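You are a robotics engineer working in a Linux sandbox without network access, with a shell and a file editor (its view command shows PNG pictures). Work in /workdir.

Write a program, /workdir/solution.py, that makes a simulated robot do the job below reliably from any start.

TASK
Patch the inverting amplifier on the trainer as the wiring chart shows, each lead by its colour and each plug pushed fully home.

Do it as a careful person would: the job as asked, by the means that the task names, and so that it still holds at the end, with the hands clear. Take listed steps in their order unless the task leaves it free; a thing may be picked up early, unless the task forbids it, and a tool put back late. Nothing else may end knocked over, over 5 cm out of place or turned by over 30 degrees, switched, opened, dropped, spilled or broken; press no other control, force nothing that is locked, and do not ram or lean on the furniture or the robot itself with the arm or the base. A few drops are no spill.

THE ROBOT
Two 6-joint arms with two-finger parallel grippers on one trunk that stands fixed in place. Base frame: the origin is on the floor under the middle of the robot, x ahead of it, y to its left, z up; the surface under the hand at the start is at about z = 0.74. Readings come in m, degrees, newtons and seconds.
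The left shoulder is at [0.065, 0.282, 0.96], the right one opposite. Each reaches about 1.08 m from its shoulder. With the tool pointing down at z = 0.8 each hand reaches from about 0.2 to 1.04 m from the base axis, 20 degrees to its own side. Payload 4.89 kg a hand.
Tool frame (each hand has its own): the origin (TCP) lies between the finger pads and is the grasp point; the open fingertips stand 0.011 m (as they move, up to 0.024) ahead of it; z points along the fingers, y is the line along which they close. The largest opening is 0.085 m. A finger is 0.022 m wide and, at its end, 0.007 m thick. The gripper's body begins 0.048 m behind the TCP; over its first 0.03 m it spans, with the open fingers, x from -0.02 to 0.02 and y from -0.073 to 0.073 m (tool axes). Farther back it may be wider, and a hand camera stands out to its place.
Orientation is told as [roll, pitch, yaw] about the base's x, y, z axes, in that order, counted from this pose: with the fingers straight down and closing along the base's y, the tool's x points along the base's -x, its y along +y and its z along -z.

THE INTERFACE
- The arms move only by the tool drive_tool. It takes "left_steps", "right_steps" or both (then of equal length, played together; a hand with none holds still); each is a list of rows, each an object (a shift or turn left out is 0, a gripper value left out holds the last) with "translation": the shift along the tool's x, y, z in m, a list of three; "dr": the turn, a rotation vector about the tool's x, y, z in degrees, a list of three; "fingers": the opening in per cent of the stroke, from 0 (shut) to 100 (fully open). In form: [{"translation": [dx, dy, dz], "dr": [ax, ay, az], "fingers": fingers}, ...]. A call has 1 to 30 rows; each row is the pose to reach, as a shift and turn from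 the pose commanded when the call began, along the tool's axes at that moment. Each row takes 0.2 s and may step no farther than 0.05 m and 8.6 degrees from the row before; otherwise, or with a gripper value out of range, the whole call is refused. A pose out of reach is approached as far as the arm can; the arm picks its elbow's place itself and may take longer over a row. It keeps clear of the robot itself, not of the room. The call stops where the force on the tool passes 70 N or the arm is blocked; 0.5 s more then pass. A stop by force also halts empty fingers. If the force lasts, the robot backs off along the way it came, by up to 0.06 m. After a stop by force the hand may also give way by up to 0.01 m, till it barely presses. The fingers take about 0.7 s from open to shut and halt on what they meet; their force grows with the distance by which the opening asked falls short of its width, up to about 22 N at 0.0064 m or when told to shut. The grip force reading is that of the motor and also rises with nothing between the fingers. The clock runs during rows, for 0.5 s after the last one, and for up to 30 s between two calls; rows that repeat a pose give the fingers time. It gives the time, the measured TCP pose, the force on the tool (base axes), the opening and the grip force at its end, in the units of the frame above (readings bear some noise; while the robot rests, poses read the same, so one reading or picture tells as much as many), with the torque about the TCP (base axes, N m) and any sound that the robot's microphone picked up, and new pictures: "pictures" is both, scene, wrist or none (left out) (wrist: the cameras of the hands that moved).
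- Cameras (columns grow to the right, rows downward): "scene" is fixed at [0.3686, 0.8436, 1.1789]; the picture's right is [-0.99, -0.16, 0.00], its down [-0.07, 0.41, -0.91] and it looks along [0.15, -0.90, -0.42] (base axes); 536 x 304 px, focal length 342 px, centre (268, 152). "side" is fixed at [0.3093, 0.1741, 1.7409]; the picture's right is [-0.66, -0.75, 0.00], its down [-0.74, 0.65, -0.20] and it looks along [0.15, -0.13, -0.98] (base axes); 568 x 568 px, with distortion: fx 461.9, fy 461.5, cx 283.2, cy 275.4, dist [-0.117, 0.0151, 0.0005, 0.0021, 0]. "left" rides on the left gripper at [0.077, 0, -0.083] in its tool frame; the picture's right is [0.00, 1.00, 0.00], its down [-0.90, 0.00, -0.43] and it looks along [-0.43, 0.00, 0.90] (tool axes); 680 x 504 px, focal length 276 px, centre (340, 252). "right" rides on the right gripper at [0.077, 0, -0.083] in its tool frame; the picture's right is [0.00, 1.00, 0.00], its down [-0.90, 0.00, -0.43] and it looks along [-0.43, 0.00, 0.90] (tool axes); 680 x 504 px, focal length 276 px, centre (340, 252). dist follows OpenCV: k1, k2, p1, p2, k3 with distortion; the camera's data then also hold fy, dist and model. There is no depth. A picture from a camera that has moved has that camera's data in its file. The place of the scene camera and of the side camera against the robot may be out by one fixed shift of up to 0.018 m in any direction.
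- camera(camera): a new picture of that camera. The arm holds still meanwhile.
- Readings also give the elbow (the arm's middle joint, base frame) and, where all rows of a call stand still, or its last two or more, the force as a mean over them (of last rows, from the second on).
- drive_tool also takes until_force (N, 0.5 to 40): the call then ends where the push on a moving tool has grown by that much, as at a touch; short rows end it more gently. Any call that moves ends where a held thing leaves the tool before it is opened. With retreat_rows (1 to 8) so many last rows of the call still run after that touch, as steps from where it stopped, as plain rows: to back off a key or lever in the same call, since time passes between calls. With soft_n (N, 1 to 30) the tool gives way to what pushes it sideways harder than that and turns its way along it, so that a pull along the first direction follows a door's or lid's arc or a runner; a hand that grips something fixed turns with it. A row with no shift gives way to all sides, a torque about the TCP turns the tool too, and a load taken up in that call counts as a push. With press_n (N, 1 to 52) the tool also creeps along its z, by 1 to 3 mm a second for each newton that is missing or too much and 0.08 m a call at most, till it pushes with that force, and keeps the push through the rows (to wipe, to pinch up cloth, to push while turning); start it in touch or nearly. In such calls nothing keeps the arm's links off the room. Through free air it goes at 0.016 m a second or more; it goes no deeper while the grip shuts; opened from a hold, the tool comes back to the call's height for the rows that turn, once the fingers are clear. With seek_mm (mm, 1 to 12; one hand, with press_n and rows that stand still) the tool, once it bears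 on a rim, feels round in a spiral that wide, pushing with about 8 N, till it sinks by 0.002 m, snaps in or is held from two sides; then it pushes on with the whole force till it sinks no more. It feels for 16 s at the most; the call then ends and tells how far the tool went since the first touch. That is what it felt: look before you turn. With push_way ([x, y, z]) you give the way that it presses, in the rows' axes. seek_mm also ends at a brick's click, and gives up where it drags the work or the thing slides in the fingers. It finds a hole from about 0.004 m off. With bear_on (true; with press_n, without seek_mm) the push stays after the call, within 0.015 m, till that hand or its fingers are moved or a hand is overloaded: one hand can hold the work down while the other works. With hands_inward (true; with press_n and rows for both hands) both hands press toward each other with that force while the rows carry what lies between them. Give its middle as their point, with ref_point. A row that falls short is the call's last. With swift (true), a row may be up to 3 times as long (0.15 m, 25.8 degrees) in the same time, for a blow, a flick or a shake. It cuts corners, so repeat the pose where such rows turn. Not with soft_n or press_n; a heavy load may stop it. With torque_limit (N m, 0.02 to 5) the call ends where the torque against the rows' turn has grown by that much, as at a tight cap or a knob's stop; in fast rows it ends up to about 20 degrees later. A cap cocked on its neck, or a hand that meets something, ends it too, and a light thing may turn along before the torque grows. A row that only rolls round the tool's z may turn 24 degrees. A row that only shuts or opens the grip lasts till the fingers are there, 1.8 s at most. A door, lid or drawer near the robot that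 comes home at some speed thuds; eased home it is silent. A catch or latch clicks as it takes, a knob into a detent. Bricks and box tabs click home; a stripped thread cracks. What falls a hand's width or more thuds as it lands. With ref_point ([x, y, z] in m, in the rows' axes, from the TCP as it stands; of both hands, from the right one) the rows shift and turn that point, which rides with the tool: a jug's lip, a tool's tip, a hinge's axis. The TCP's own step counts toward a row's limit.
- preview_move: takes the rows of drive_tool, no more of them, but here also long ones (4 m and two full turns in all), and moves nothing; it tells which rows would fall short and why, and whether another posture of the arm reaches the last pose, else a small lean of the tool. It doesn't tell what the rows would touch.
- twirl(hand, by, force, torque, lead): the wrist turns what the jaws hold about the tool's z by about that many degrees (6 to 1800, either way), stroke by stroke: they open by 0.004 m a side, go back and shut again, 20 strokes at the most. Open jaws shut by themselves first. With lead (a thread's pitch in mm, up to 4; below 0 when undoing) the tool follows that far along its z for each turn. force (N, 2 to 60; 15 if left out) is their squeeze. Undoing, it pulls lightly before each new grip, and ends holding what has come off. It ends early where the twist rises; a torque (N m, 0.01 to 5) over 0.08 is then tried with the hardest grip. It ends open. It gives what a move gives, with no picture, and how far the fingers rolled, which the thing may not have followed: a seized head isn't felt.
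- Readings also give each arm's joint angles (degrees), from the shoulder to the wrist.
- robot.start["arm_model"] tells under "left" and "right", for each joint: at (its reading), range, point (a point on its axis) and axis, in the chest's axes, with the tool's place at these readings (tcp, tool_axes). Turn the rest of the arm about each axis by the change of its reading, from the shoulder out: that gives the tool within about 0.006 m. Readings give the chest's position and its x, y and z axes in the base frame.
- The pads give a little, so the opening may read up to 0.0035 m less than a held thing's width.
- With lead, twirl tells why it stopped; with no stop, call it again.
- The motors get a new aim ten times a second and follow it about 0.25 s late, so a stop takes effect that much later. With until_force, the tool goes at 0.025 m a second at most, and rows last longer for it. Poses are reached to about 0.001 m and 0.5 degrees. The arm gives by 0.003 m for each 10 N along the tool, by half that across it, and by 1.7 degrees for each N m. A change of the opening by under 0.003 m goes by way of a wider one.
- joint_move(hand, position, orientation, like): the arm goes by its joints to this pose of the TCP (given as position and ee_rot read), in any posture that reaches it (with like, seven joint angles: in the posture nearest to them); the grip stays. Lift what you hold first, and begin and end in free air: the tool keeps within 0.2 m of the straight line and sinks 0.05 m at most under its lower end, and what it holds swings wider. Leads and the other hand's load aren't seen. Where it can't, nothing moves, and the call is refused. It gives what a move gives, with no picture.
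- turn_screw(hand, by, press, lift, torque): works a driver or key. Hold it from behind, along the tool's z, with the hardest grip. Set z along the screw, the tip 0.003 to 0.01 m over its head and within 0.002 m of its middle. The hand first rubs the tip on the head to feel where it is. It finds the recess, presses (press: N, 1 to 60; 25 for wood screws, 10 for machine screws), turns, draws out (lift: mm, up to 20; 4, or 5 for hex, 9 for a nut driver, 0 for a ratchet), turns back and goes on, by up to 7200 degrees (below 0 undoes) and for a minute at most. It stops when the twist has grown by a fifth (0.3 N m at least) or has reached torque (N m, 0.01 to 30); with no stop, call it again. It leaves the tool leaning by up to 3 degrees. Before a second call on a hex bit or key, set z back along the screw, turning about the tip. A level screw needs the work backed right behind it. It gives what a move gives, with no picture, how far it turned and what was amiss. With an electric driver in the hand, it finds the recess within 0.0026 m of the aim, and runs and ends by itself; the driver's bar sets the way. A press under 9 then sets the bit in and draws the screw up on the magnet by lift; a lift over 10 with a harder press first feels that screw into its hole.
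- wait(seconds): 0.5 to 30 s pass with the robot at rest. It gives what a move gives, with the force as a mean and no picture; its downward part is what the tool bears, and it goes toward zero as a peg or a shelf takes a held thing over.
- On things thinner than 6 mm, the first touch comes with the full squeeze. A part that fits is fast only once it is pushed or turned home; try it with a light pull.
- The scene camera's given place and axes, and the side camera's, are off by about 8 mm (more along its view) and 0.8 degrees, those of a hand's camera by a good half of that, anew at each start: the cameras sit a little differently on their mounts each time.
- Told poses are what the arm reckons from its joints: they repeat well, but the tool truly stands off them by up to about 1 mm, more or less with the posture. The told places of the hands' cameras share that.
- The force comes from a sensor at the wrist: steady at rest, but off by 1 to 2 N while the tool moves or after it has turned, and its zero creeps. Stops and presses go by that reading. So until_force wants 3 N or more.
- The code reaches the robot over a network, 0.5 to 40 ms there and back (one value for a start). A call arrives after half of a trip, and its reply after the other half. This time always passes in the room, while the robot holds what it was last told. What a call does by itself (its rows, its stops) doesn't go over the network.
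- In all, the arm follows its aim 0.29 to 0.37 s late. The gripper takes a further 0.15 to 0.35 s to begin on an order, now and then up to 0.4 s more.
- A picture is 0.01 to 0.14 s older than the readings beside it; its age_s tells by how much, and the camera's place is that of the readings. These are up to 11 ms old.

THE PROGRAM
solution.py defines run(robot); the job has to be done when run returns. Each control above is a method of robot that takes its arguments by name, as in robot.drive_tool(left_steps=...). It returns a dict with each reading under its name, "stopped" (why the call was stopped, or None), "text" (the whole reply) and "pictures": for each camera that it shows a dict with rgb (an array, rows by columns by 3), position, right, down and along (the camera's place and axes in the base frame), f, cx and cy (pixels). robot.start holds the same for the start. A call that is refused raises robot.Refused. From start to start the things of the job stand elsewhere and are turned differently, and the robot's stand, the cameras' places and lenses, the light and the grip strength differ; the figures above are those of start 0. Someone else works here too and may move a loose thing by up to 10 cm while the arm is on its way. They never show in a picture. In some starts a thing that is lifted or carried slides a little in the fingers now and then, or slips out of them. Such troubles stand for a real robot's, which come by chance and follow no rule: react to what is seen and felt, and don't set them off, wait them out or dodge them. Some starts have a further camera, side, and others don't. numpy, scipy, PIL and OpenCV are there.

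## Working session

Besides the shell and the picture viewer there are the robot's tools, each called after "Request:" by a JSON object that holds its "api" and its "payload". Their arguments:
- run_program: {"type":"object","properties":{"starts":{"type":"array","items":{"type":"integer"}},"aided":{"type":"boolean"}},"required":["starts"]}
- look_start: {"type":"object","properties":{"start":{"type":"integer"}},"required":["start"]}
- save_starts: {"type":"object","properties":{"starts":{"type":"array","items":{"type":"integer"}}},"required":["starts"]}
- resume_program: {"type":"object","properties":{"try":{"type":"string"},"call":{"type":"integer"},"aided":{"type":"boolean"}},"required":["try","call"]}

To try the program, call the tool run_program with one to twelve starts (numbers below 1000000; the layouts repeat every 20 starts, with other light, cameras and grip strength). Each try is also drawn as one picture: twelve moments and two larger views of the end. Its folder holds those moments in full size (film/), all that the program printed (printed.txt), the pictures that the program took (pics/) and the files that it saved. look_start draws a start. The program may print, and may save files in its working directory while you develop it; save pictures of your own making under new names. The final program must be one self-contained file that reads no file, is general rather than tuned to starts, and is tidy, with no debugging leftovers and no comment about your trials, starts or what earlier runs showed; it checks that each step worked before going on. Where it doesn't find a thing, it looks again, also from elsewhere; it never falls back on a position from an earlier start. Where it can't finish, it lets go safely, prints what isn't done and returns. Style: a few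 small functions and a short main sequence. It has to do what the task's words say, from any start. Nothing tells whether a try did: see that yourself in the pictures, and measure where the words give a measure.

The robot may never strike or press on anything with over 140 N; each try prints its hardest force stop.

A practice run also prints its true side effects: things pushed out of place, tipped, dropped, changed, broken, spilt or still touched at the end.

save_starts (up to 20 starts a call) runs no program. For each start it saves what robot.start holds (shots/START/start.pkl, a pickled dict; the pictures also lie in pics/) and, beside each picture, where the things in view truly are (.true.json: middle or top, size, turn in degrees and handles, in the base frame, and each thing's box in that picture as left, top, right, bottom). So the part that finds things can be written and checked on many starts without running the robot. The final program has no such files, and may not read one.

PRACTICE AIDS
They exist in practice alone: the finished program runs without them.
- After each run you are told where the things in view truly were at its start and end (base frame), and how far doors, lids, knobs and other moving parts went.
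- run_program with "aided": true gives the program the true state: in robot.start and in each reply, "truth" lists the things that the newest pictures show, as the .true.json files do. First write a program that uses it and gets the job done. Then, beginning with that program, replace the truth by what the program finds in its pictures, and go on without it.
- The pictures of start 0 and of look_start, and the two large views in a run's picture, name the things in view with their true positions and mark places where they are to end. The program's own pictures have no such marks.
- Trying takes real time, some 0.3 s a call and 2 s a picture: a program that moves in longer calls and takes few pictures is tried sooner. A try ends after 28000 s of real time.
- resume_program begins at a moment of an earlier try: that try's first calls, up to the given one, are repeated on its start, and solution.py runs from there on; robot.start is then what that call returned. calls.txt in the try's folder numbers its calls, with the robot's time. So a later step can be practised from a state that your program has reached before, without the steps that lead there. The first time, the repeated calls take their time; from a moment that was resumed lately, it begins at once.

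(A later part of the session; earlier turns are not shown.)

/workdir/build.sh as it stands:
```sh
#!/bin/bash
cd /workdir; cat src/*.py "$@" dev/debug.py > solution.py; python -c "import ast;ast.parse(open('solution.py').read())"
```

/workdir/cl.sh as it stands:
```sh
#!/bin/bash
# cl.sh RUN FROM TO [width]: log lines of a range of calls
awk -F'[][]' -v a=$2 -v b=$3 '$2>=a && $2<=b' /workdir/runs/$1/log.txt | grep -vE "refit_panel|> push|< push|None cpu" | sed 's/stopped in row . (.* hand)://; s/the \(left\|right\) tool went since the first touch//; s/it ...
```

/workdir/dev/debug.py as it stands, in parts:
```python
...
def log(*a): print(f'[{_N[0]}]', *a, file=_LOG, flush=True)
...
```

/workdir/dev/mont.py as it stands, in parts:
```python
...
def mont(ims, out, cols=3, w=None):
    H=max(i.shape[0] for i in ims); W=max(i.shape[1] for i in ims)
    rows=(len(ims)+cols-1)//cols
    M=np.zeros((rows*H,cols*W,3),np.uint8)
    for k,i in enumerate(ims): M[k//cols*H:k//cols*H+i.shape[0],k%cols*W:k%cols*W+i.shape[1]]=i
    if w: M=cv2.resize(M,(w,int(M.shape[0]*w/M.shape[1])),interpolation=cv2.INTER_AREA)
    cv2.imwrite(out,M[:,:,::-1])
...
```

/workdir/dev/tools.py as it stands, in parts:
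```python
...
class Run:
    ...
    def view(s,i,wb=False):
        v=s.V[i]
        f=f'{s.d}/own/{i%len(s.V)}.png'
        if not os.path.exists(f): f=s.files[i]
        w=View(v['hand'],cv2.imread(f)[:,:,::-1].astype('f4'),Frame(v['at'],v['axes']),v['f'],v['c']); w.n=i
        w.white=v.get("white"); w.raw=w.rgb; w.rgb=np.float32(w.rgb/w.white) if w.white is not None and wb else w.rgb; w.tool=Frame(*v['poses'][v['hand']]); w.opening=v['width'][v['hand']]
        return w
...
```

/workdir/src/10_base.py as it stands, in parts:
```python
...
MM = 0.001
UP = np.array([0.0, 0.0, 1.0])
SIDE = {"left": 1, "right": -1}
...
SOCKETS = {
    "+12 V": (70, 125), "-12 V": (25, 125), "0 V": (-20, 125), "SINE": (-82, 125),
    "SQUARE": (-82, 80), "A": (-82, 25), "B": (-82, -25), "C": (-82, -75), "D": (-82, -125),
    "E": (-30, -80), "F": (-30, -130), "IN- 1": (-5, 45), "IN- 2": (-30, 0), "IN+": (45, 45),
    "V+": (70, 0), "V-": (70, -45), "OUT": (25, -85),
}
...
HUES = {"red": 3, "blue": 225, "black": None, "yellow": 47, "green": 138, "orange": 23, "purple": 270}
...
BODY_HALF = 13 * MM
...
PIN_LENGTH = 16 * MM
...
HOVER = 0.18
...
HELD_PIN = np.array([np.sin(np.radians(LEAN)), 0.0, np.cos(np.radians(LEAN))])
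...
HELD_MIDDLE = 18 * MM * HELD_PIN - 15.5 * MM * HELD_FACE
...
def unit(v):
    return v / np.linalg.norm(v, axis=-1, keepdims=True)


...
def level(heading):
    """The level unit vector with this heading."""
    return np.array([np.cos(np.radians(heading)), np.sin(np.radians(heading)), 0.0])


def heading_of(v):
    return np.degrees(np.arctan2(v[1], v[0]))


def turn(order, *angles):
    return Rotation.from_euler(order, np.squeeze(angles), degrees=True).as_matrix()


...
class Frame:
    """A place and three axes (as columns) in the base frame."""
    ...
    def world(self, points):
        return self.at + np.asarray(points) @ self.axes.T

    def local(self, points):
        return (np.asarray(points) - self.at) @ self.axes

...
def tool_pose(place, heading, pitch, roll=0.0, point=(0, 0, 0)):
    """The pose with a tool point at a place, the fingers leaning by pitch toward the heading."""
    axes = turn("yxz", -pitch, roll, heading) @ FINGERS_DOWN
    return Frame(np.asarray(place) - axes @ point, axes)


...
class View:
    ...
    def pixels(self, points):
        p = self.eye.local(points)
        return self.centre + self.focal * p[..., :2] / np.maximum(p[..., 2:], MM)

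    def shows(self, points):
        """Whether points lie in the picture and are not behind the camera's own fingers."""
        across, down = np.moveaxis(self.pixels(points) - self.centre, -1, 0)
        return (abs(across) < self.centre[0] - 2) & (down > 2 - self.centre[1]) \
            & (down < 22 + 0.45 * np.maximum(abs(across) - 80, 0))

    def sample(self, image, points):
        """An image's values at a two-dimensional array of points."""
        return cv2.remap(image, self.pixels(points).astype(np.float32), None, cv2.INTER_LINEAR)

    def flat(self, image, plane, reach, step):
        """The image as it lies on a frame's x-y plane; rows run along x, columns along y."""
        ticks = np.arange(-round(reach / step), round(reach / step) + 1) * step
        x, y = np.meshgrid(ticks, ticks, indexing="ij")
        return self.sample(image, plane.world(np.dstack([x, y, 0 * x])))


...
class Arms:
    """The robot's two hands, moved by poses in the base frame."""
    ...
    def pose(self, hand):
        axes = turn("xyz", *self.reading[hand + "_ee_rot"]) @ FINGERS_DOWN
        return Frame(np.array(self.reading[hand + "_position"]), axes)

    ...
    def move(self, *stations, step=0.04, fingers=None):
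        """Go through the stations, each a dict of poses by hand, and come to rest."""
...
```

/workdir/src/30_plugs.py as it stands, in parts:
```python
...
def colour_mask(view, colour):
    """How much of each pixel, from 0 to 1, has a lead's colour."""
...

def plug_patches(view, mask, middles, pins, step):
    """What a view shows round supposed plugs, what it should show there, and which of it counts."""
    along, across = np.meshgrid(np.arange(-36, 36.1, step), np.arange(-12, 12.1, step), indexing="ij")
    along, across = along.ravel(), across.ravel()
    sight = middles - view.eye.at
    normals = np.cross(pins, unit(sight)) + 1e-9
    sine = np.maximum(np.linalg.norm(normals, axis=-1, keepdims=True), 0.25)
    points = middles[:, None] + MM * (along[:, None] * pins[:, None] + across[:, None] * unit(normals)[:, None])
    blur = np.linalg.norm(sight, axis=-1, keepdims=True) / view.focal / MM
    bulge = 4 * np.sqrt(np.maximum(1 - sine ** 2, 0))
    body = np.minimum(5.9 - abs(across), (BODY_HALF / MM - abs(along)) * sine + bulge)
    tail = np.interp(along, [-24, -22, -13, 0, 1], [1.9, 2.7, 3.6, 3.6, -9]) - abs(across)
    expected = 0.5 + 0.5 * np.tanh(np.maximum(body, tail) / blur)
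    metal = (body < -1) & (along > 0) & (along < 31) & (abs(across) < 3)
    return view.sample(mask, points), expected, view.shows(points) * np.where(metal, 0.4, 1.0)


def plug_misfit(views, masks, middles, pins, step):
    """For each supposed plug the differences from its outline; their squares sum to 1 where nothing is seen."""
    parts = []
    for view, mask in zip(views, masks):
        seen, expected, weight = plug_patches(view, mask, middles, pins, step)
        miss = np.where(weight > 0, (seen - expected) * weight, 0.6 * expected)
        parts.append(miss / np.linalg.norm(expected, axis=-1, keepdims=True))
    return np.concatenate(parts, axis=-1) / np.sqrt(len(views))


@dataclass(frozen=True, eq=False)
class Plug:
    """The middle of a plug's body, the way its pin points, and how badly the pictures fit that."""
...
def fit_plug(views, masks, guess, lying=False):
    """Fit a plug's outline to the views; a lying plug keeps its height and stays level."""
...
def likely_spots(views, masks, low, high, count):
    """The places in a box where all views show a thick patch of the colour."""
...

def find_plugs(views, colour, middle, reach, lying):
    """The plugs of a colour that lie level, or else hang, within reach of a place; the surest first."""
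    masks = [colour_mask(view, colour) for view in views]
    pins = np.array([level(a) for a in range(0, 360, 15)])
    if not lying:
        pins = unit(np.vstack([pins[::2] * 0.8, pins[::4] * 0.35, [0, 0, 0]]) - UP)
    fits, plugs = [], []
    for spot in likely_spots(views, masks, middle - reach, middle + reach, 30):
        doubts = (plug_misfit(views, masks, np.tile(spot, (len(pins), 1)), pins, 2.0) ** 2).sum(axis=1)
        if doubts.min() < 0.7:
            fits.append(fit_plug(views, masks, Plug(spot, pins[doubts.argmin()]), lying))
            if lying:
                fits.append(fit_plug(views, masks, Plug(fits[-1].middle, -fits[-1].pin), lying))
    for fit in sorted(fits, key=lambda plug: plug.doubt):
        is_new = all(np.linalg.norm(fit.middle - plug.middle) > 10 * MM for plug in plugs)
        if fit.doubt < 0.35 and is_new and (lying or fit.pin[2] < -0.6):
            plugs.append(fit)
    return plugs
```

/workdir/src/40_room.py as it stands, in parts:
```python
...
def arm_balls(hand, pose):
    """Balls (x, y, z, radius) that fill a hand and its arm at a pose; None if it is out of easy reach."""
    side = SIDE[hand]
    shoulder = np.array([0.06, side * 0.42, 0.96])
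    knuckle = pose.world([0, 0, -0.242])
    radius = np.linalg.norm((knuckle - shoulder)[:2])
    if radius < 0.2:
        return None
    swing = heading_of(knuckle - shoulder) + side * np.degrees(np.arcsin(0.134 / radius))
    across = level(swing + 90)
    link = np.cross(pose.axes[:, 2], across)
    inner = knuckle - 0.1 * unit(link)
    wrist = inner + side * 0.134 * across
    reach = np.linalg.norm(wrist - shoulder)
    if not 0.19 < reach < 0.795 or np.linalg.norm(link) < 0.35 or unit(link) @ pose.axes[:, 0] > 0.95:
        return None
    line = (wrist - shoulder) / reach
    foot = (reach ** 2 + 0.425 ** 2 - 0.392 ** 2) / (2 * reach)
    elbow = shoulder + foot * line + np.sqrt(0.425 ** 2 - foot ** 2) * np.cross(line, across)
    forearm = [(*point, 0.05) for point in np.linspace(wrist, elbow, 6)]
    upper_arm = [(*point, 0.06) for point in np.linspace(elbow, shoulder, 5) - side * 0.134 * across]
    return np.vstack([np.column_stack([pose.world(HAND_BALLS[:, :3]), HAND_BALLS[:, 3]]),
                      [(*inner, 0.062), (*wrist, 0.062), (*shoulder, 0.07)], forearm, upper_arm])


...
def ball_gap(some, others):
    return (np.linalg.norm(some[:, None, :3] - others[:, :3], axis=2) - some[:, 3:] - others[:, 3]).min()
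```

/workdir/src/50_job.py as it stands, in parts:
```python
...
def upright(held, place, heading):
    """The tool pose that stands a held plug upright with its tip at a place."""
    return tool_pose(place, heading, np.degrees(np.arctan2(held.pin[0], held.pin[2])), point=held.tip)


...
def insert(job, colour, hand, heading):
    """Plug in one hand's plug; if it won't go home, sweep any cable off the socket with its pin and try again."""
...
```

View /workdir/v/m.png

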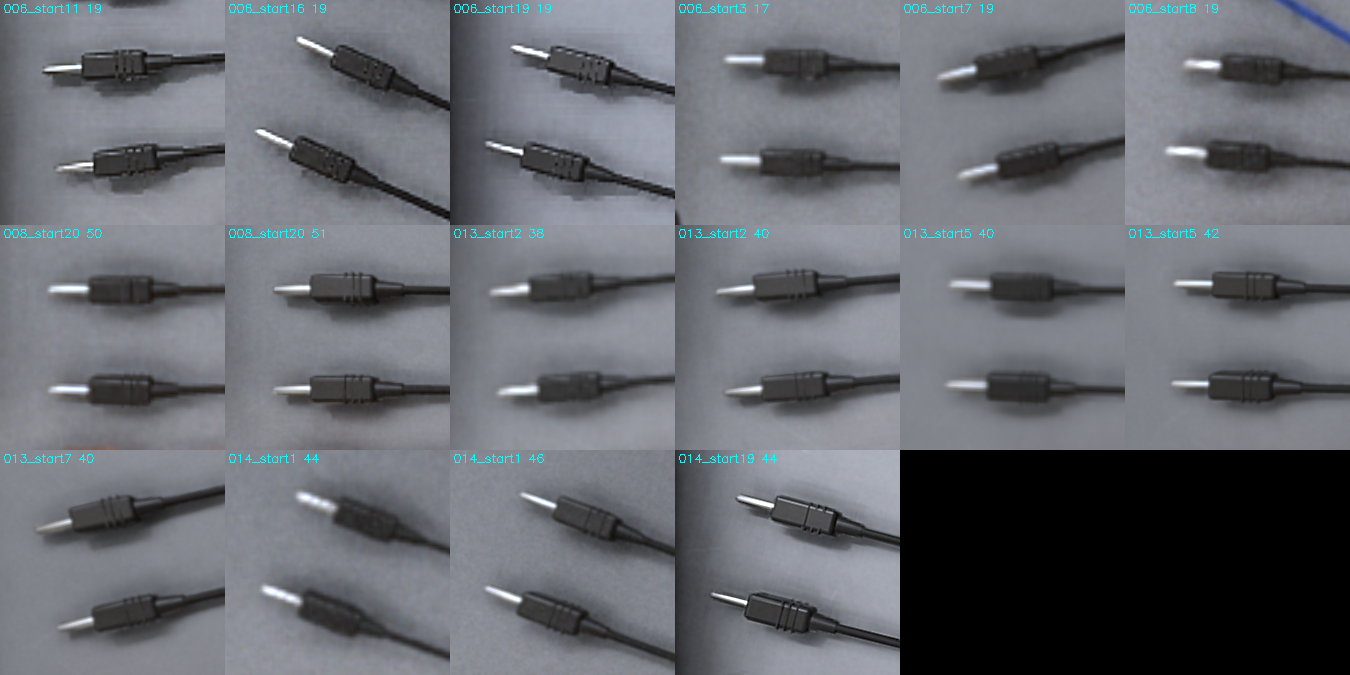

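```bash
cd /workdir && cat > dev/eval.py <<'E'
import sys; sys.path.insert(0,'/workdir/dev'); import tools; from tools import *
from multiprocessing import Pool
cv2.setNumThreads(1)
S=pickle.load(open('/workdir/dev/set.pkl','rb'))
seen=set(); U=[]
for s in S:
    if s['d'][:3] in('007','008','009','010','011','012') and s['d'].endswith('20'): continue
    if s['d'][:3] in ('013','009') and s.get('col')!='black': continue
    for c in ([s['col']] if 'col' in s else ['black','yellow']):
        if c in('orange','purple'): continue
        U.append((s,c))
def one(a):
    s,c=a; r=Run(s['d']); v=r.view(s['i']); v.rgb=np.float32(v.rgb/s['white'])
    T=[np.array(p) for k,p in s['plugs'] if k==c]; out=[]
    spot=s['panel']+[0,SIDE[v.hand]*0.28,-0.045]; reach=np.array([0.38,0.26,0])
    if s['kind']=='close':
        if not T: return []
        t=min(T,key=lambda p:np.linalg.norm(v.pixels(p)-v.centre)); T=[t]; spot=np.array([t[0],t[1],spot[2]]); reach=np.array([.008,.008,0])
    P=tools.find_plugs([v],c,spot,reach,True)
    for t in T:
        if not v.shows(t+np.array([[.03,0,0],[-.03,0,0],[0,.03,0],[0,-.03,0]])).all() or (abs(t-spot)[:2]>reach[:2]+1e-6).any(): continue
        m=[p for p in P if np.linalg.norm(p.middle-t)<0.012]
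        if m:
            p=m[0]; d=(t-p.middle-p.pin*.003)*1000; out.append((c,s['kind'],'T',p.doubt,d@p.pin,d@np.cross(UP,p.pin),s['d'],s['i']))
        else: out.append((c,s['kind'],'M',1,0,0,s['d'],s['i']))
    if s['kind']=='survey':
        for p in P:
            if all(np.linalg.norm(p.middle-t)>0.012 for t in T): out.append((c,s['kind'],'F',p.doubt,*p.middle[:2],s['d'],s['i']))
    return out
def ev():
    with Pool(2) as p: R=sum(p.map(one,U),[])
    for name,f in (('black',lambda c:c=='black'),('col',lambda c:c!='black')):
        for k in('survey','close'):
            a=np.array([x[3:6] for x in R if f(x[0]) and x[1]==k and x[2]=='T'])
            print(name,k,len(a),'doubt',np.percentile(a[:,0],[50,90,100]).round(2),'ax',np.percentile(a[:,1],[0,50,100]).round(1),'lat',np.percentile(a[:,2],[0,50,100]).round(1),'miss',[x[6:] for x in R if f(x[0]) and x[1]==k and x[2]=='M'][:4],'FP',[(round(float(x[3]),2),x[6][9:],x[7]) for x in sorted([x for x in R if f(x[0]) and x[1]==k and x[2]=='F'],key=lambda x:x[3])[:4]])
if __name__=='__main__': ev()
E
time OMP_NUM_THREADS=1 python dev/eval.py
cp src/30_plugs.py dev/old_30.py
python - <<'E'
s=open('/workdir/src/30_plugs.py').read()
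a=s.index('def plug_patches'); b=s.index('@dataclass(frozen=True, eq=False)\nclass Plug')
s=s[:a]+'''def glint_mask(view):
    """How much each pixel, from 0 to 1, looks like a part of a thin, bright pin."""
    grey = cv2.GaussianBlur(view.dimmest, None, 0.6)
    return np.clip((grey / (cv2.morphologyEx(grey, cv2.MORPH_OPEN, np.ones((9, 9))) + 5) - 1.1) / 0.3, 0, 1)


def outline_misfit(view, masks, middles, pins, step):
    """The differences between what a view shows round supposed plugs and what it should show there."""
    along, across = np.meshgrid(np.arange(-36, 36.1, step), np.arange(-12, 12.1, step), indexing="ij")
    along, across = along.ravel(), across.ravel()
    sight = middles - view.eye.at
    normals = np.cross(pins, unit(sight)) + 1e-9
    sine = np.maximum(np.linalg.norm(normals, axis=-1, keepdims=True), 0.25)
    points = middles[:, None] + MM * (along[:, None] * pins[:, None] + across[:, None] * unit(normals)[:, None])
    blur = np.linalg.norm(sight, axis=-1, keepdims=True) / view.focal / MM
    bulge = 4 * np.sqrt(np.maximum(1 - sine ** 2, 0))
    body = np.minimum(5.9 - abs(across), (BODY_HALF / MM - abs(along)) * sine + bulge)
    tail = np.interp(along, [-24, -22, -13, 0, 1], [1.9, 2.7, 3.6, 3.6, -9]) - abs(across)
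    metal = np.minimum(np.minimum(2 - abs(across), 14.5 - abs(along - 14.5)), -body)
    outlines = [0.5 + 0.5 * np.tanh(depth / blur) for depth in (np.maximum(body, tail), metal)]
    weights = [np.where(metal > -1, 0.4, np.where(np.maximum(body, tail) < -W1, W2, 1.0)), W3 * (metal > -4) * (body < 0)]
    misses = [np.where(view.shows(points), (view.sample(mask, points) - outline) * weight, 0.6 * outline)
              for mask, outline, weight in zip(masks, outlines, weights)]
    return np.concatenate(misses, axis=-1) / np.linalg.norm(outlines[0], axis=-1, keepdims=True)


def plug_misfit(views, masks, middles, pins, step):
    """For each supposed plug the differences in all views; their squares sum to about 1 where nothing is seen."""
    parts = [outline_misfit(view, mask, middles, pins, step) for view, mask in zip(views, masks)]
    return np.concatenate(parts, axis=-1) / np.sqrt(len(views))


'''+s[b:]
s=s.replace("masks = [colour_mask(view, colour) for view in views]\n    pins","masks = [[colour_mask(view, colour)] + [glint_mask(view)] * lying for view in views]\n    pins")
s=s.replace("for view, mask in zip(views, masks):\n        spread","for view, (mask, *_) in zip(views, masks):\n        spread").replace("doubts.min() < 0.7","doubts.min() < W4")
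open('/workdir/src/30_plugs.py','w').write(s)
E
cat > /tmp/t.py <<'E'
import sys; sys.path.insert(0,'/workdir/dev'); import tools, eval as e
for w in ((2,0.5,1.0,0.8),(1.5,0.4,1.4,0.9)):
    tools.W1,tools.W2,tools.W3,tools.W4=w; print(w); e.ev()
E
time OMP_NUM_THREADS=1 python /tmp/t.py
```

```text
black survey 23 doubt [0.13 0.22 0.33] ax [0.2 2.1 5.3] lat [-3.9 -1.6  0.6] miss [('006_start11', 19), ('006_start3', 19), ('006_start7', 19)] FP [(0.19, '1', 45), (0.19, '2', 42), (0.2, '2', 38), (0.21, '2', 38)]
black close 9 doubt [0.23 0.28 0.29] ax [-0.1  4.   5.8] lat [-3.9 -2.5 -1. ] miss [] FP []
col survey 80 doubt [0.07 0.1  0.29] ax [-1.9  0.6  2.1] lat [-1.5 -0.   1.3] miss [] FP [(0.27, '20', 117), (0.33, '1', 30), (0.34, '20', 117)]
col close 19 doubt [0.03 0.06 0.25] ax [-0.8  0.3  1.7] lat [-1.1  0.1  1. ] miss [] FP []
(2, 0.5, 1.0, 0.8)
black survey 24 doubt [0.14 0.33 0.35] ax [-2.4  1.5  7.7] lat [-5.7 -0.5  0.4] miss [('006_start3', 19), ('006_start7', 19)] FP [(0.2, '7', 17), (0.2, '19', 43), (0.22, '1', 45), (0.22, '1', 45)]
black close 6 doubt [0.27 0.32 0.32] ax [1.8 4.2 8.1] lat [-4.4 -1.   0.3] miss [('013_start7', 40), ('014_start20', 44), ('014_start7', 44)] FP []
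col survey 80 doubt [0.1  0.15 0.21] ax [-1.4  0.9  2.4] lat [-1.5  0.2  1.3] miss [] FP [(0.28, '5', 92), (0.32, '4', 19), (0.33, '11', 17), (0.33, '20', 117)]
col close 19 doubt [0.1  0.12 0.15] ax [-0.5  0.5  1.8] lat [-1.2 -0.1  1.3] miss [] FP []
(1.5, 0.4, 1.4, 0.9)
black survey 22 doubt [0.14 0.25 0.32] ax [-0.4  1.4  3.9] lat [-2.2 -0.3  0.4] miss [('006_start3', 17), ('006_start3', 19), ('006_start7', 19), ('014_start7', 42)] FP [(0.17, '7', 17), (0.19, '8', 18), (0.2, '1', 45), (0.22, '16', 19)]
black close 5 doubt [0.27 0.28 0.28] ax [-0.   1.7  7. ] lat [-2.4 -0.9  0.5] miss [('013_start7', 40), ('014_start19', 44), ('014_start2', 44), ('014_start20', 44)] FP []
col survey 79 doubt [0.14 0.2  0.25] ax [-1.1  1.1  3.1] lat [-1.4  0.3  1.4] miss [('014_start5', 19)] FP [(0.3, '20', 117), (0.34, '5', 92)]
col close 19 doubt [0.16 0.2  0.22] ax [-0.1  0.8  3.9] lat [-1.1 -0.1  1.4] miss [] FP []
real	1m23.371s
user	2m11.412s
sys	0m1.929s

real	5m36.842s
user	9m47.509s
sys	0m3.739s
```

```bash
cd /workdir && cat > /tmp/t.py <<'E'
import sys; sys.path.insert(0,'/workdir/dev'); import tools; from tools import *
tools.W1,tools.W2,tools.W3,tools.W4=2,0.5,1.0,0.8
S=pickle.load(open('dev/set.pkl','rb')); ims=[]
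for d,i,fp in (('014_start7',44,0),('014_start20',44,0),('014_start19',44,0),('006_start3',19,0),('006_start7',19,0),('014_start1',45,1),('006_start7',17,1),('014_start19',43,1)):
    s=[s for s in S if s['d']==d and s['i']==i][0]
    b=[np.array(p) for c,p in s['plugs'] if c=='black']
    r=Run(s['d']); v=r.view(s['i']); v.rgb=np.float32(v.rgb/s['white'])
    if fp:
        P=find_plugs([v],'black',s['panel']+[0,SIDE[v.hand]*0.28,-0.045],np.array([0.38,0.26,0]),True)
        b=[[p.middle for p in P if all(np.linalg.norm(p.middle-t)>0.012 for t in b)][0]]; print(b[0]-s['panel'])
    F=Frame(np.mean(b,0),np.eye(3))
    a=v.flat(v.rgb,F,0.045,0.0004); a=np.clip(a*130/np.median(a),0,255).astype('u1'); cv2.putText(a,f"{s['d']} {s['i']}",(3,12),0,0.4,(0,255,255),1); ims.append(a)
    m=v.flat(colour_mask(v,'black'),F,0.045,0.0004); g=v.flat(glint_mask(v),F,0.045,0.0004)
    ims.append((np.dstack([g,m,m])*255).astype('u1'))
mont(ims,'v/m.png',6)
E
python /tmp/t.py
```

```text
[ 0.1203 -0.1084 -0.045 ]
[-0.0495  0.1653 -0.045 ]
[-0.3278 -0.4296 -0.045 ]
```

View /workdir/v/m.png

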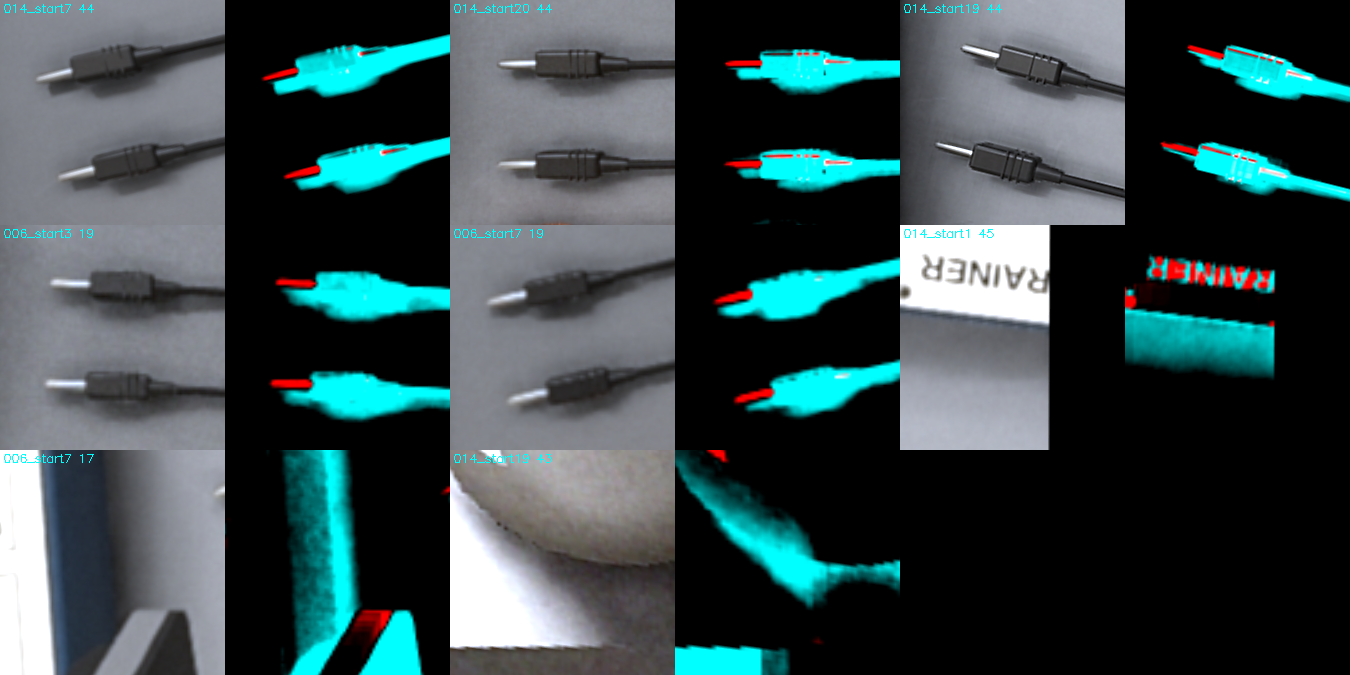

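```bash
cd /workdir && python - <<'E'
s=open('/workdir/src/30_plugs.py').read()
a=s.index('def find_plugs')
s=s[:a]+'''def find_plugs(views, colour, middle, reach, lying):
    """The plugs of a colour that lie level, or else hang, within reach of a place; the surest first."""
    # A black plug on the table is told from its shadow by its bright pin.
    masks = [[colour_mask(view, colour)] + [glint_mask(view)] * (lying and HUES[colour] is None) for view in views]
    pins = np.array([level(a) for a in range(0, 360, 10)])
    shifts = np.array(list(product(range(-6, 7, 3), range(-6, 7, 3), [0]))) * MM
    if not lying:
        pins = unit(np.vstack([pins[::3] * 0.8, pins[::6] * 0.35, [0, 0, 0]]) - UP)

    def best_guess(middles):
        middles, ways = np.swapaxes(list(product(middles, pins)), 0, 1)
        doubts = (plug_misfit(views, masks, middles, ways, 2.0) ** 2).sum(axis=1)
        return Plug(middles[doubts.argmin()], ways[doubts.argmin()], doubts.min())

    fits = [fit_plug(views, masks, best_guess(spot + shifts), lying)
            for spot in likely_spots(views, masks, middle - reach, middle + reach, 30) if best_guess([spot]).doubt < W4]
    plugs = []
    for fit in sorted(fits, key=lambda plug: plug.doubt):
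        is_new = all(np.linalg.norm(fit.middle - plug.middle) > 10 * MM for plug in plugs)
        if fit.doubt < 0.35 and is_new and (lying or fit.pin[2] < -0.6):
            plugs.append(fit)
    return plugs


'''
s=s.replace("np.minimum(2 - abs(across)","np.minimum(1.8 - abs(across)")
s=s.replace("""    misses = [np.where(view.shows(points), (view.sample(mask, points) - outline) * weight, 0.6 * outline)
              for mask, outline, weight in zip(masks, outlines, weights)]""","""    misses = [np.where(view.shows(points), view.sample(mask, points) - outline, hidden * outline) * weight
              for mask, outline, weight, hidden in zip(masks, outlines, weights, (0.6, 1.0))]""")
open('/workdir/src/30_plugs.py','w').write(s)
E
cat > /tmp/t.py <<'E'
import sys; sys.path.insert(0,'/workdir/dev'); import tools, eval as e
for w in ((1,0.5,1.5,0.8),):
    tools.W1,tools.W2,tools.W3,tools.W4=w; print(w); e.ev()
E
time OMP_NUM_THREADS=1 python /tmp/t.py
```

```text
(1, 0.5, 1.5, 0.8)
black survey 26 doubt [0.12 0.22 0.25] ax [-0.5  0.9  2.2] lat [-1.7 -0.4  0.5] miss [] FP [(0.25, '2', 42), (0.26, '2', 38), (0.27, '19', 43), (0.3, '20', 42)]
black close 9 doubt [0.19 0.22 0.25] ax [0.  1.1 2.1] lat [-2.2 -0.9  0.5] miss [] FP []
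col survey 80 doubt [0.05 0.08 0.12] ax [-0.9  0.7  2.3] lat [-1.8 -0.1  1.2] miss [] FP [(0.23, '2', 98), (0.23, '20', 117), (0.24, '2', 100), (0.24, '2', 82)]
col close 19 doubt [0.03 0.05 0.1 ] ax [-0.8  0.3  1.4] lat [-0.9  0.1  1. ] miss [] FP []
real	2m20.095s
user	3m47.200s
sys	0m37.251s
```

```bash
cd /workdir && sed -i 's|+ 5) - 1.1) / 0.3, 0, 1)|+ 5) - G1) / G2, 0, 1)|' src/30_plugs.py && cat > /tmp/t.py <<'E'
import sys; sys.path.insert(0,'/workdir/dev'); import tools, eval as e
e.U[:]=[u for u in e.U if u[1]=='black']
for w in ((0.5,0.4,1.8,0.9,1.03,0.25),(0.5,0.4,2.0,1.0,1.0,0.35)):
    tools.W1,tools.W2,tools.W3,tools.W4,tools.G1,tools.G2=w; print(w)
    try: e.ev()
    except IndexError: pass
E
time OMP_NUM_THREADS=1 python /tmp/t.py
```

```text
(0.5, 0.4, 1.8, 0.9, 1.03, 0.25)
black survey 26 doubt [0.1  0.17 0.18] ax [-1.1  0.7  1.9] lat [-1.7 -0.4  0.5] miss [] FP [(0.27, '2', 42), (0.29, '2', 38), (0.31, '19', 42), (0.32, '19', 43)]
black close 9 doubt [0.17 0.19 0.24] ax [-0.1  0.9  1.8] lat [-2.1 -0.8  0.6] miss [] FP []
(0.5, 0.4, 2.0, 1.0, 1.0, 0.35)
black survey 26 doubt [0.11 0.18 0.19] ax [-1.1  0.7  1.8] lat [-1.7 -0.4  0.5] miss [] FP [(0.3, '2', 42), (0.32, '2', 38), (0.34, '19', 42)]
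black close 9 doubt [0.18 0.21 0.26] ax [-0.1  0.8  1.7] lat [-2.1 -0.8 -0.1] miss [] FP []
real	3m42.426s
user	5m54.959s
sys	1m3.616s
```

```bash
cd /workdir && sed -i 's|+ 5) - G1) / G2, 0, 1)|+ 5) - 1) / 0.35, 0, 1)|; s|< -W1, W2, 1.0)), W3 \*|< -1, 0.45, 1.0)), 2.0 *|; s|doubt < W4|doubt < 0.95|' src/30_plugs.py && cat > dev/e8.py <<'E'
TRACE=[]
def run(robot):
    import time, pickle
    arms=Arms(robot)
    arms.move({h: tool_pose([0.5,s*0.25,1.05],-s*70,35) for h,s in SIDE.items()},fingers=0.011)
    def preview(*stations):
        steps={}
        for hand in stations[0]:
            start=arms.pose(hand)
            steps[hand+'_steps']=[{"translation": start.local(st[hand].at).tolist(),"dr": Rotation.from_matrix(start.axes.T @ st[hand].axes).as_rotvec(degrees=True).tolist()} for st in stations]
        t=time.time()
        try: r=robot.preview_move(**steps)
        except robot.Refused as e: r={'refused':str(e)}
        return r,time.time()-t
    rng=np.random.default_rng(0); out=[]
    W=[['+12 V','V+'],['-12 V','V-'],['0 V','IN+'],['SINE','A'],['IN- 1','B'],['IN- 2','C'],['OUT','D']]
    while len(out)<150:
        P=Frame(np.array([rng.uniform(.36,.55),rng.uniform(-.05,.15),.79]),turn('z',rng.uniform(-8,8)))
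        ends=[P.world(np.array([*SOCKETS[n],0])*MM) for n in W[rng.integers(7)]]
        slack=heading_of(ends[0]-ends[1])-90
        hd={h:slack-s*(90-rng.uniform(-10,90)) for h,s in SIDE.items()}
        st=[{h:upright(Plug(HELD_MIDDLE,HELD_PIN),e+UP*z,hd[h]) for h,e in zip(SIDE,ends)} for z in (HOVER,-PIN_LENGTH-0.01)]
        b=[arm_balls(h,st[1][h]) for h in SIDE]
        if any(x is None for x in b) or not -0.02<ball_gap(*b)<0.05: continue
        r,t=preview(*st)
        if len(out)<3: log(r,t)
        out.append(([{h:(p.at,p.axes) for h,p in s.items()} for s in st],{k:v for k,v in r.items() if k!='pictures'},t))
    pickle.dump(out,open('prev.pkl','wb'))
E
./build.sh dev/e8.py
```

```text
(no output)
```

Request:
{"api": "run_program", "payload": {"starts": [1], "aided": true}}

```text
start 1: the program ran to its end; ended at 6 s after 151 calls; force stops 0; side effects: none; picture: runs/015_start1/film.png
truly, at the start (base frame, m): red patch lead middle [0.61, -0.15, 0.742]; red patch plug middle [0.638, -0.051, 0.745], turned 67.0 degrees; red patch plug middle [0.674, -0.069, 0.745], turned 65.0 degrees; blue patch lead middle [0.439, 0.466, 0.742]; blue patch plug middle [0.414, 0.366, 0.745], turned 97.0 degrees; blue patch plug middle [0.454, 0.364, 0.745], turned 82.0 degrees; black patch lead middle [0.555, 0.494, 0.742]; black patch plug middle [0.5, 0.407, 0.745], turned 59.0 degrees; black patch plug middle [0.538, 0.393, 0.745], turned 77.0 degrees; yellow patch lead middle [0.387, 0.521, 0.742]; yellow patch plug middle [0.325, 0.439, 0.745], turned 73.0 degrees; yellow patch plug middle [0.361, 0.422, 0.745], turned 58.0 degrees; green patch lead middle [0.433, -0.204, 0.742]; green patch plug middle [0.435, -0.103, 0.745],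 turned 65.0 degrees; green patch plug middle [0.474, -0.109, 0.745], turned 90.0 degrees; orange patch lead middle [0.617, 0.474, 0.742]
truly, at the end (base frame, m): red patch lead middle [0.61, -0.15, 0.742]; red patch plug middle [0.638, -0.051, 0.745], turned 67.0 degrees; red patch plug middle [0.674, -0.069, 0.745], turned 65.0 degrees; blue patch lead middle [0.439, 0.466, 0.742]; blue patch plug middle [0.414, 0.366, 0.745], turned 97.0 degrees; blue patch plug middle [0.454, 0.364, 0.745], turned 82.0 degrees; black patch lead middle [0.555, 0.494, 0.742]; black patch plug middle [0.5, 0.407, 0.745], turned 59.0 degrees; black patch plug middle [0.538, 0.393, 0.745], turned 77.0 degrees; yellow patch lead middle [0.387, 0.521, 0.742]; yellow patch plug middle [0.325, 0.439, 0.745], turned 73.0 degrees; yellow patch plug middle [0.361, 0.422, 0.745], turned 58.0 degrees; green patch lead middle [0.433, -0.204, 0.742]; green patch plug middle [0.435, -0.103, 0.745], turned 65.0 degrees; green patch plug middle [0.474, -0.109, 0.745], turned 90.0 degrees; orange patch lead middle [0.617, 0.474, 0.742]
```

```bash
cd /workdir && cut -c1-700 runs/015_start1/log.txt | sed -n '2,3p;$p'; cat > /tmp/t.py <<'E'
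import sys,re; sys.path.insert(0,'/workdir/dev'); from tools import *
from collections import Counter
O=pickle.load(open('runs/015_start1/prev.pkl','rb'))
print(Counter(tuple(r) for _,r,_ in O).most_common(6), np.percentile([t for *_,t in O],[50,100]))
names=['f1','f2','f3','f4']*2+['cam','mount','back','body','body2','knuckle','inner','wrist','shoulder']+['fore%d'%i for i in range(6)]+['up%d'%i for i in range(5)]
R={}
for st,r,t in O:
    b=[arm_balls(h,Frame(*st[1][h])) for h in SIDE]
    g=np.linalg.norm(b[0][:,None,:3]-b[1][:,:3],axis=2)-b[0][:,3:]-b[1][:,3]; i,j=np.unravel_index(g.argmin(),g.shape)
    why=set(re.findall(r'row 2: ([^;]*);',r['text']))
    R.setdefault(tuple(sorted((names[i],names[j]))),[]).append((round(g.min()*1000),''.join(sorted(w.replace('the arm would meet ','')[:9] for w in why))))
for k,v in R.items():
    print(k,'ok',[a for a,b in sorted(v) if not b][:7],'bad',[f'{a}{b}' for a,b in sorted(v) if b][-7:])
E
python /tmp/t.py
```

```text
[2] {'stopped': None, 'text': 'every row is in reach', 'every row is in reach': '', 'truth': [{'name': 'red patch lead', 'centre': [0.61, -0.15, 0.742], 'corners': [[0.569, -0.2, 0.742], [0.598, -0.212, 0.742], [0.663, -0.091, 0.745], [0.627, -0.072, 0.745]], 'top_z': 0.745}, {'name': 'red patch plug', 'centre': [0.638, -0.051, 0.745], 'size': [0.01, 0.011, 0.052], 'yaw': 67.0, 'tilt': 90, 'foot_top_z': [0.74, 0.75]}, {'name': 'red patch plug', 'centre': [0.674, -0.069, 0.745], 'size': [0.01, 0.011, 0.052], 'yaw': 65.0, 'tilt': 90, 'foot_top_z': [0.74, 0.75]}, {'name': 'blue patch lead', 'centre': [0.439, 0.466, 0.742], 'corners': [[0.415, 0.39, 0.745], [0.455, 0.387, 0.745], [0.457, 0.529, 
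[3] {'stopped': None, 'text': 'every row is in reach', 'every row is in reach': '', 'truth': [{'name': 'red patch lead', 'centre': [0.61, -0.15, 0.742], 'corners': [[0.569, -0.2, 0.742], [0.598, -0.212, 0.742], [0.663, -0.091, 0.745], [0.627, -0.072, 0.745]], 'top_z': 0.745}, {'name': 'red patch plug', 'centre': [0.638, -0.051, 0.745], 'size': [0.01, 0.011, 0.052], 'yaw': 67.0, 'tilt': 90, 'foot_top_z': [0.74, 0.75]}, {'name': 'red patch plug', 'centre': [0.674, -0.069, 0.745], 'size': [0.01, 0.011, 0.052], 'yaw': 65.0, 'tilt': 90, 'foot_top_z': [0.74, 0.75]}, {'name': 'blue patch lead', 'centre': [0.439, 0.466, 0.742], 'corners': [[0.415, 0.39, 0.745], [0.455, 0.387, 0.745], [0.457, 0.529, 
[151] real 26 cpu 2
[(('stopped', 'text', 'every row is in reach', 'truth'), 147), (('stopped', 'text', 'left hand would fall short', 'right hand would fall short', 'truth'), 3)] [0.1491 0.3294]
('f3', 'f3') ok [-19, -19, -18, -18, -14, -13, -13] bad []
('f2', 'f3') ok [16, 23, 24, 25, 30, 32, 35] bad []
('knuckle', 'up3') ok [22, 46] bad ['11the other', '19the other']
('inner', 'knuckle') ok [-10] bad ['13the other']
```

```bash
cd /workdir && cat > /tmp/t.py <<'E'
import sys,re; sys.path.insert(0,'/workdir/dev'); from tools import *
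for d in sorted(glob.glob('runs/014*')):
    r=Run(d); L=open(d+'/log.txt').read().splitlines(); o=[]
    for k,l in enumerate(L):
        m=re.search(r'> find_plugs \[\[V(\d+), V(\d+), V(\d+)\], (\w+), \[([^\]]*)\]',l)
        if not m: continue
        old=re.search(r'P\(\[([^\]]*)\] \[([^\]]*)\] d([\d.]+)',L[k+1])
        P=find_plugs([r.view(int(m.group(i)),True) for i in (1,2,3)],m.group(4),np.array(m.group(5).split(),float),np.array([.06,.06,.07]),False)
        o.append(f"{m.group(4)[:3]} {old.group(3)[1:] if old else '-'}>{('%.2f'%P[0].doubt)[1:] if P else '-'}"+(f" {np.linalg.norm(P[0].middle-np.array(old.group(1).split(),float))*1000:.1f} z{(P[0].middle[2]-float(m.group(5).split()[2]))*1000:.0f} r{np.linalg.norm((P[0].middle-np.array(m.group(5).split(),float))[:2])*1000:.0f}" if P and old else ''))
    print(d[9:],' | '.join(o))
E
python /tmp/t.py; grep -E "^ *(279|280)\b" runs/014_start7/calls.txt | cut -c1-300; ./cl.sh 011_start20 303 318 170 | grep -E "press_n|seek|F\[" | tail -12
```

```text
start1 red .08>.08 0.2 z4 r2 | blu .06>.05 0.3 z4 r1 | bla .07>.06 0.1 z-2 r2 | pur .11>.11 0.3 z7 r5 | pur .09>.09 0.4 z9 r5 | ora .06>.06 0.1 z8 r1 | gre .12>.12 0.2 z6 r3 | yel .06>.05 0.7 z10 r2
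start19 red .07>.07 0.3 z5 r1 | blu .07>.05 0.2 z2 r3 | bla .08>.08 0.1 z-4 r3
start2 red .07>.07 0.1 z4 r2 | blu .06>.05 0.4 z4 r2 | bla .08>.07 0.1 z0 r4 | pur .09>.09 0.2 z-2 r6 | pur .10>.09 0.2 z5 r12 | ora .07>.06 0.3 z9 r3 | gre .11>.10 0.2 z5 r3
start20 red .07>.07 0.3 z4 r1 | blu .06>.05 0.2 z3 r1 | bla .08>.08 0.1 z-4 r2 | pur .10>.09 0.1 z-1 r4 | pur .07>.07 0.1 z8 r16 | ora .08>.07 0.2 z10 r0 | ora .17>.15 7.1 z20 r4 | ora .11>.08 0.4 z24 r5 | gre .18>.18 0.3 z6 r1 | gre .23>.23 0.4 z5 r1 | gre .19>.19 0.2 z5 r0 | yel .06>.05 0.4 z4 r5 | yel .06>.05 0.4 z8 r8
start5 red .07>.07 0.1 z5 r0 | blu .05>.04 0.1 z3 r2 | bla .08>.07 0.2 z-2 r2 | pur .10>.09 0.1 z5 r3 | ora .07>.06 0.4 z8 r3 | gre .11>.11 0.3 z7 r2 | yel .06>.05 0.3 z14 r8 | yel .08>.07 0.2 z26 r30
start7 red .07>.06 0.1 z3 r4 | blu .07>.06 0.2 z4 r2 | bla .08>.08 0.3 z2 r13 | pur .10>.09 0.0 z4 r6 | pur .07>.06 0.2 z7 r5 | ora .07>.06 0.3 z9 r1
279 560.5 s drive_tool
280 565.4 s drive_tool
[303] t620 l [0.4823, 0.1034, 0.8607] F[-0.3, -0.1, -0.5] w0.0113 | r [0.3952, 0.0113, 0.8614] F[-12.7, 3.2, -3.6] w0.0108 
[306] t622 l [0.4813, 0.1033, 0.8408] F[-0.1, 0.4, -0.2] w0.0113 
[308] t626 l [0.4814, 0.1036, 0.8194] F[-0.5, -0.3, 0.9] w0.0113 {'press_n': 24, 'seek_mm': 5} sank {'': [0.0, 0.0009, -0.0149], 'heard': 'snap'}
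[311] t628 r [0.3946, 0.0116, 0.8401] F[-12.3, 2.8, -3.4] w0.0108 
[313] t632 r [0.3948, 0.012, 0.8201] F[-11.0, 2.7, -4.7] w0.0108 {'press_n': 24, 'seek_mm': 5} sank {'': [-0.0005, 0.0003, -0.0117], 'heard': 'snap'}
[314] t634 l [0.4815, 0.1036, 0.8196] F[0.3, 0.4, 0.0] w0.0239 | r [0.3949, 0.012, 0.8202] F[-12.5, 3.0, -4.4] w0.0239 
[315] t642 l [0.4685, 0.2147, 0.9602] F[0.3, -0.3, -0.2] w0.0239 | r [0.2838, 0.0179, 0.9625] F[0.1, 0.0, -1.0] w0.0239 {'until_force': 4} 
[316] t643 l [0.4683, 0.2144, 1.0106] F[-0.6, -0.3, -0.4] w0.0239 | r [0.2838, 0.0179, 1.0128] F[0.0, -0.5, -0.2] w0.0239 
[317] t646 l [0.4885, 0.0439, 1.0426] F[-0.1, -0.3, 1.3] w0.0239 | r [0.4602, -0.3166, 1.0593] F[-0.8, -0.4, 1.3] w0.0239 
```

```bash
cd /workdir && cat > /tmp/t.py <<'E'
import sys,re; sys.path.insert(0,'/workdir/dev'); from tools import *
ims=[]; H={}
for d in sorted(glob.glob('runs/014*')):
    r=Run(d); L=open(d+'/log.txt').read().splitlines(); seen=set()
    for k,l in enumerate(L):
        m=re.search(r'> find_plugs \[\[V(\d+), V(\d+), V(\d+)\], (\w+), \[([^\]]*)\]',l)
        if not m or m.group(4) in seen: continue
        c=m.group(4); seen.add(c)
        p=np.array(re.search(r'P\(\[([^\]]*)\]',L[k+1]).group(1).split(),float)
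        for i in (1,3):
            v=r.view(int(m.group(i)),True); F=Frame(p,v.eye.axes[:,[1,0,2]])
            a=v.flat(v.rgb,F,0.03,0.0004); H.setdefault(c,[]).append(cv2.cvtColor(np.median(a[68:83,68:83],axis=(0,1))[None,None].astype('f4'),cv2.COLOR_RGB2HSV)[0,0])
            if c in('green','purple') and d.endswith(('t20','t1')): ims+=[np.clip(a*1.5,0,255).astype('u1'),np.dstack([v.flat(colour_mask(v,c),F,0.03,0.0004)*255]*3).astype('u1')]
for c,a in H.items():
    a=np.array(a); a[:,0]=(a[:,0]+30)%360-30; print(c,np.percentile(a,[0,50,100],axis=0).T.round(2).tolist())
mont(ims,'v/m.png',8)
E
python /tmp/t.py
```

```text
red [[1.36, 2.6, 4.1], [0.63, 0.71, 0.75], [79.8, 117.84, 141.46]]
blue [[223.31, 223.49, 224.18], [0.7, 0.73, 0.76], [95.88, 106.82, 138.02]]
black [[-20.75, 261.33, 314.96], [0.01, 0.03, 0.06], [20.0, 26.0, 34.88]]
purple [[265.72, 267.66, 270.82], [0.56, 0.6, 0.65], [68.04, 97.22, 129.14]]
orange [[23.04, 23.39, 24.59], [0.81, 0.84, 0.86], [117.97, 130.21, 167.54]]
green [[131.41, 137.74, 140.69], [0.53, 0.57, 0.62], [58.33, 85.45, 119.79]]
yellow [[46.68, 48.13, 48.69], [0.81, 0.84, 0.85], [118.28, 129.78, 158.19]]
```

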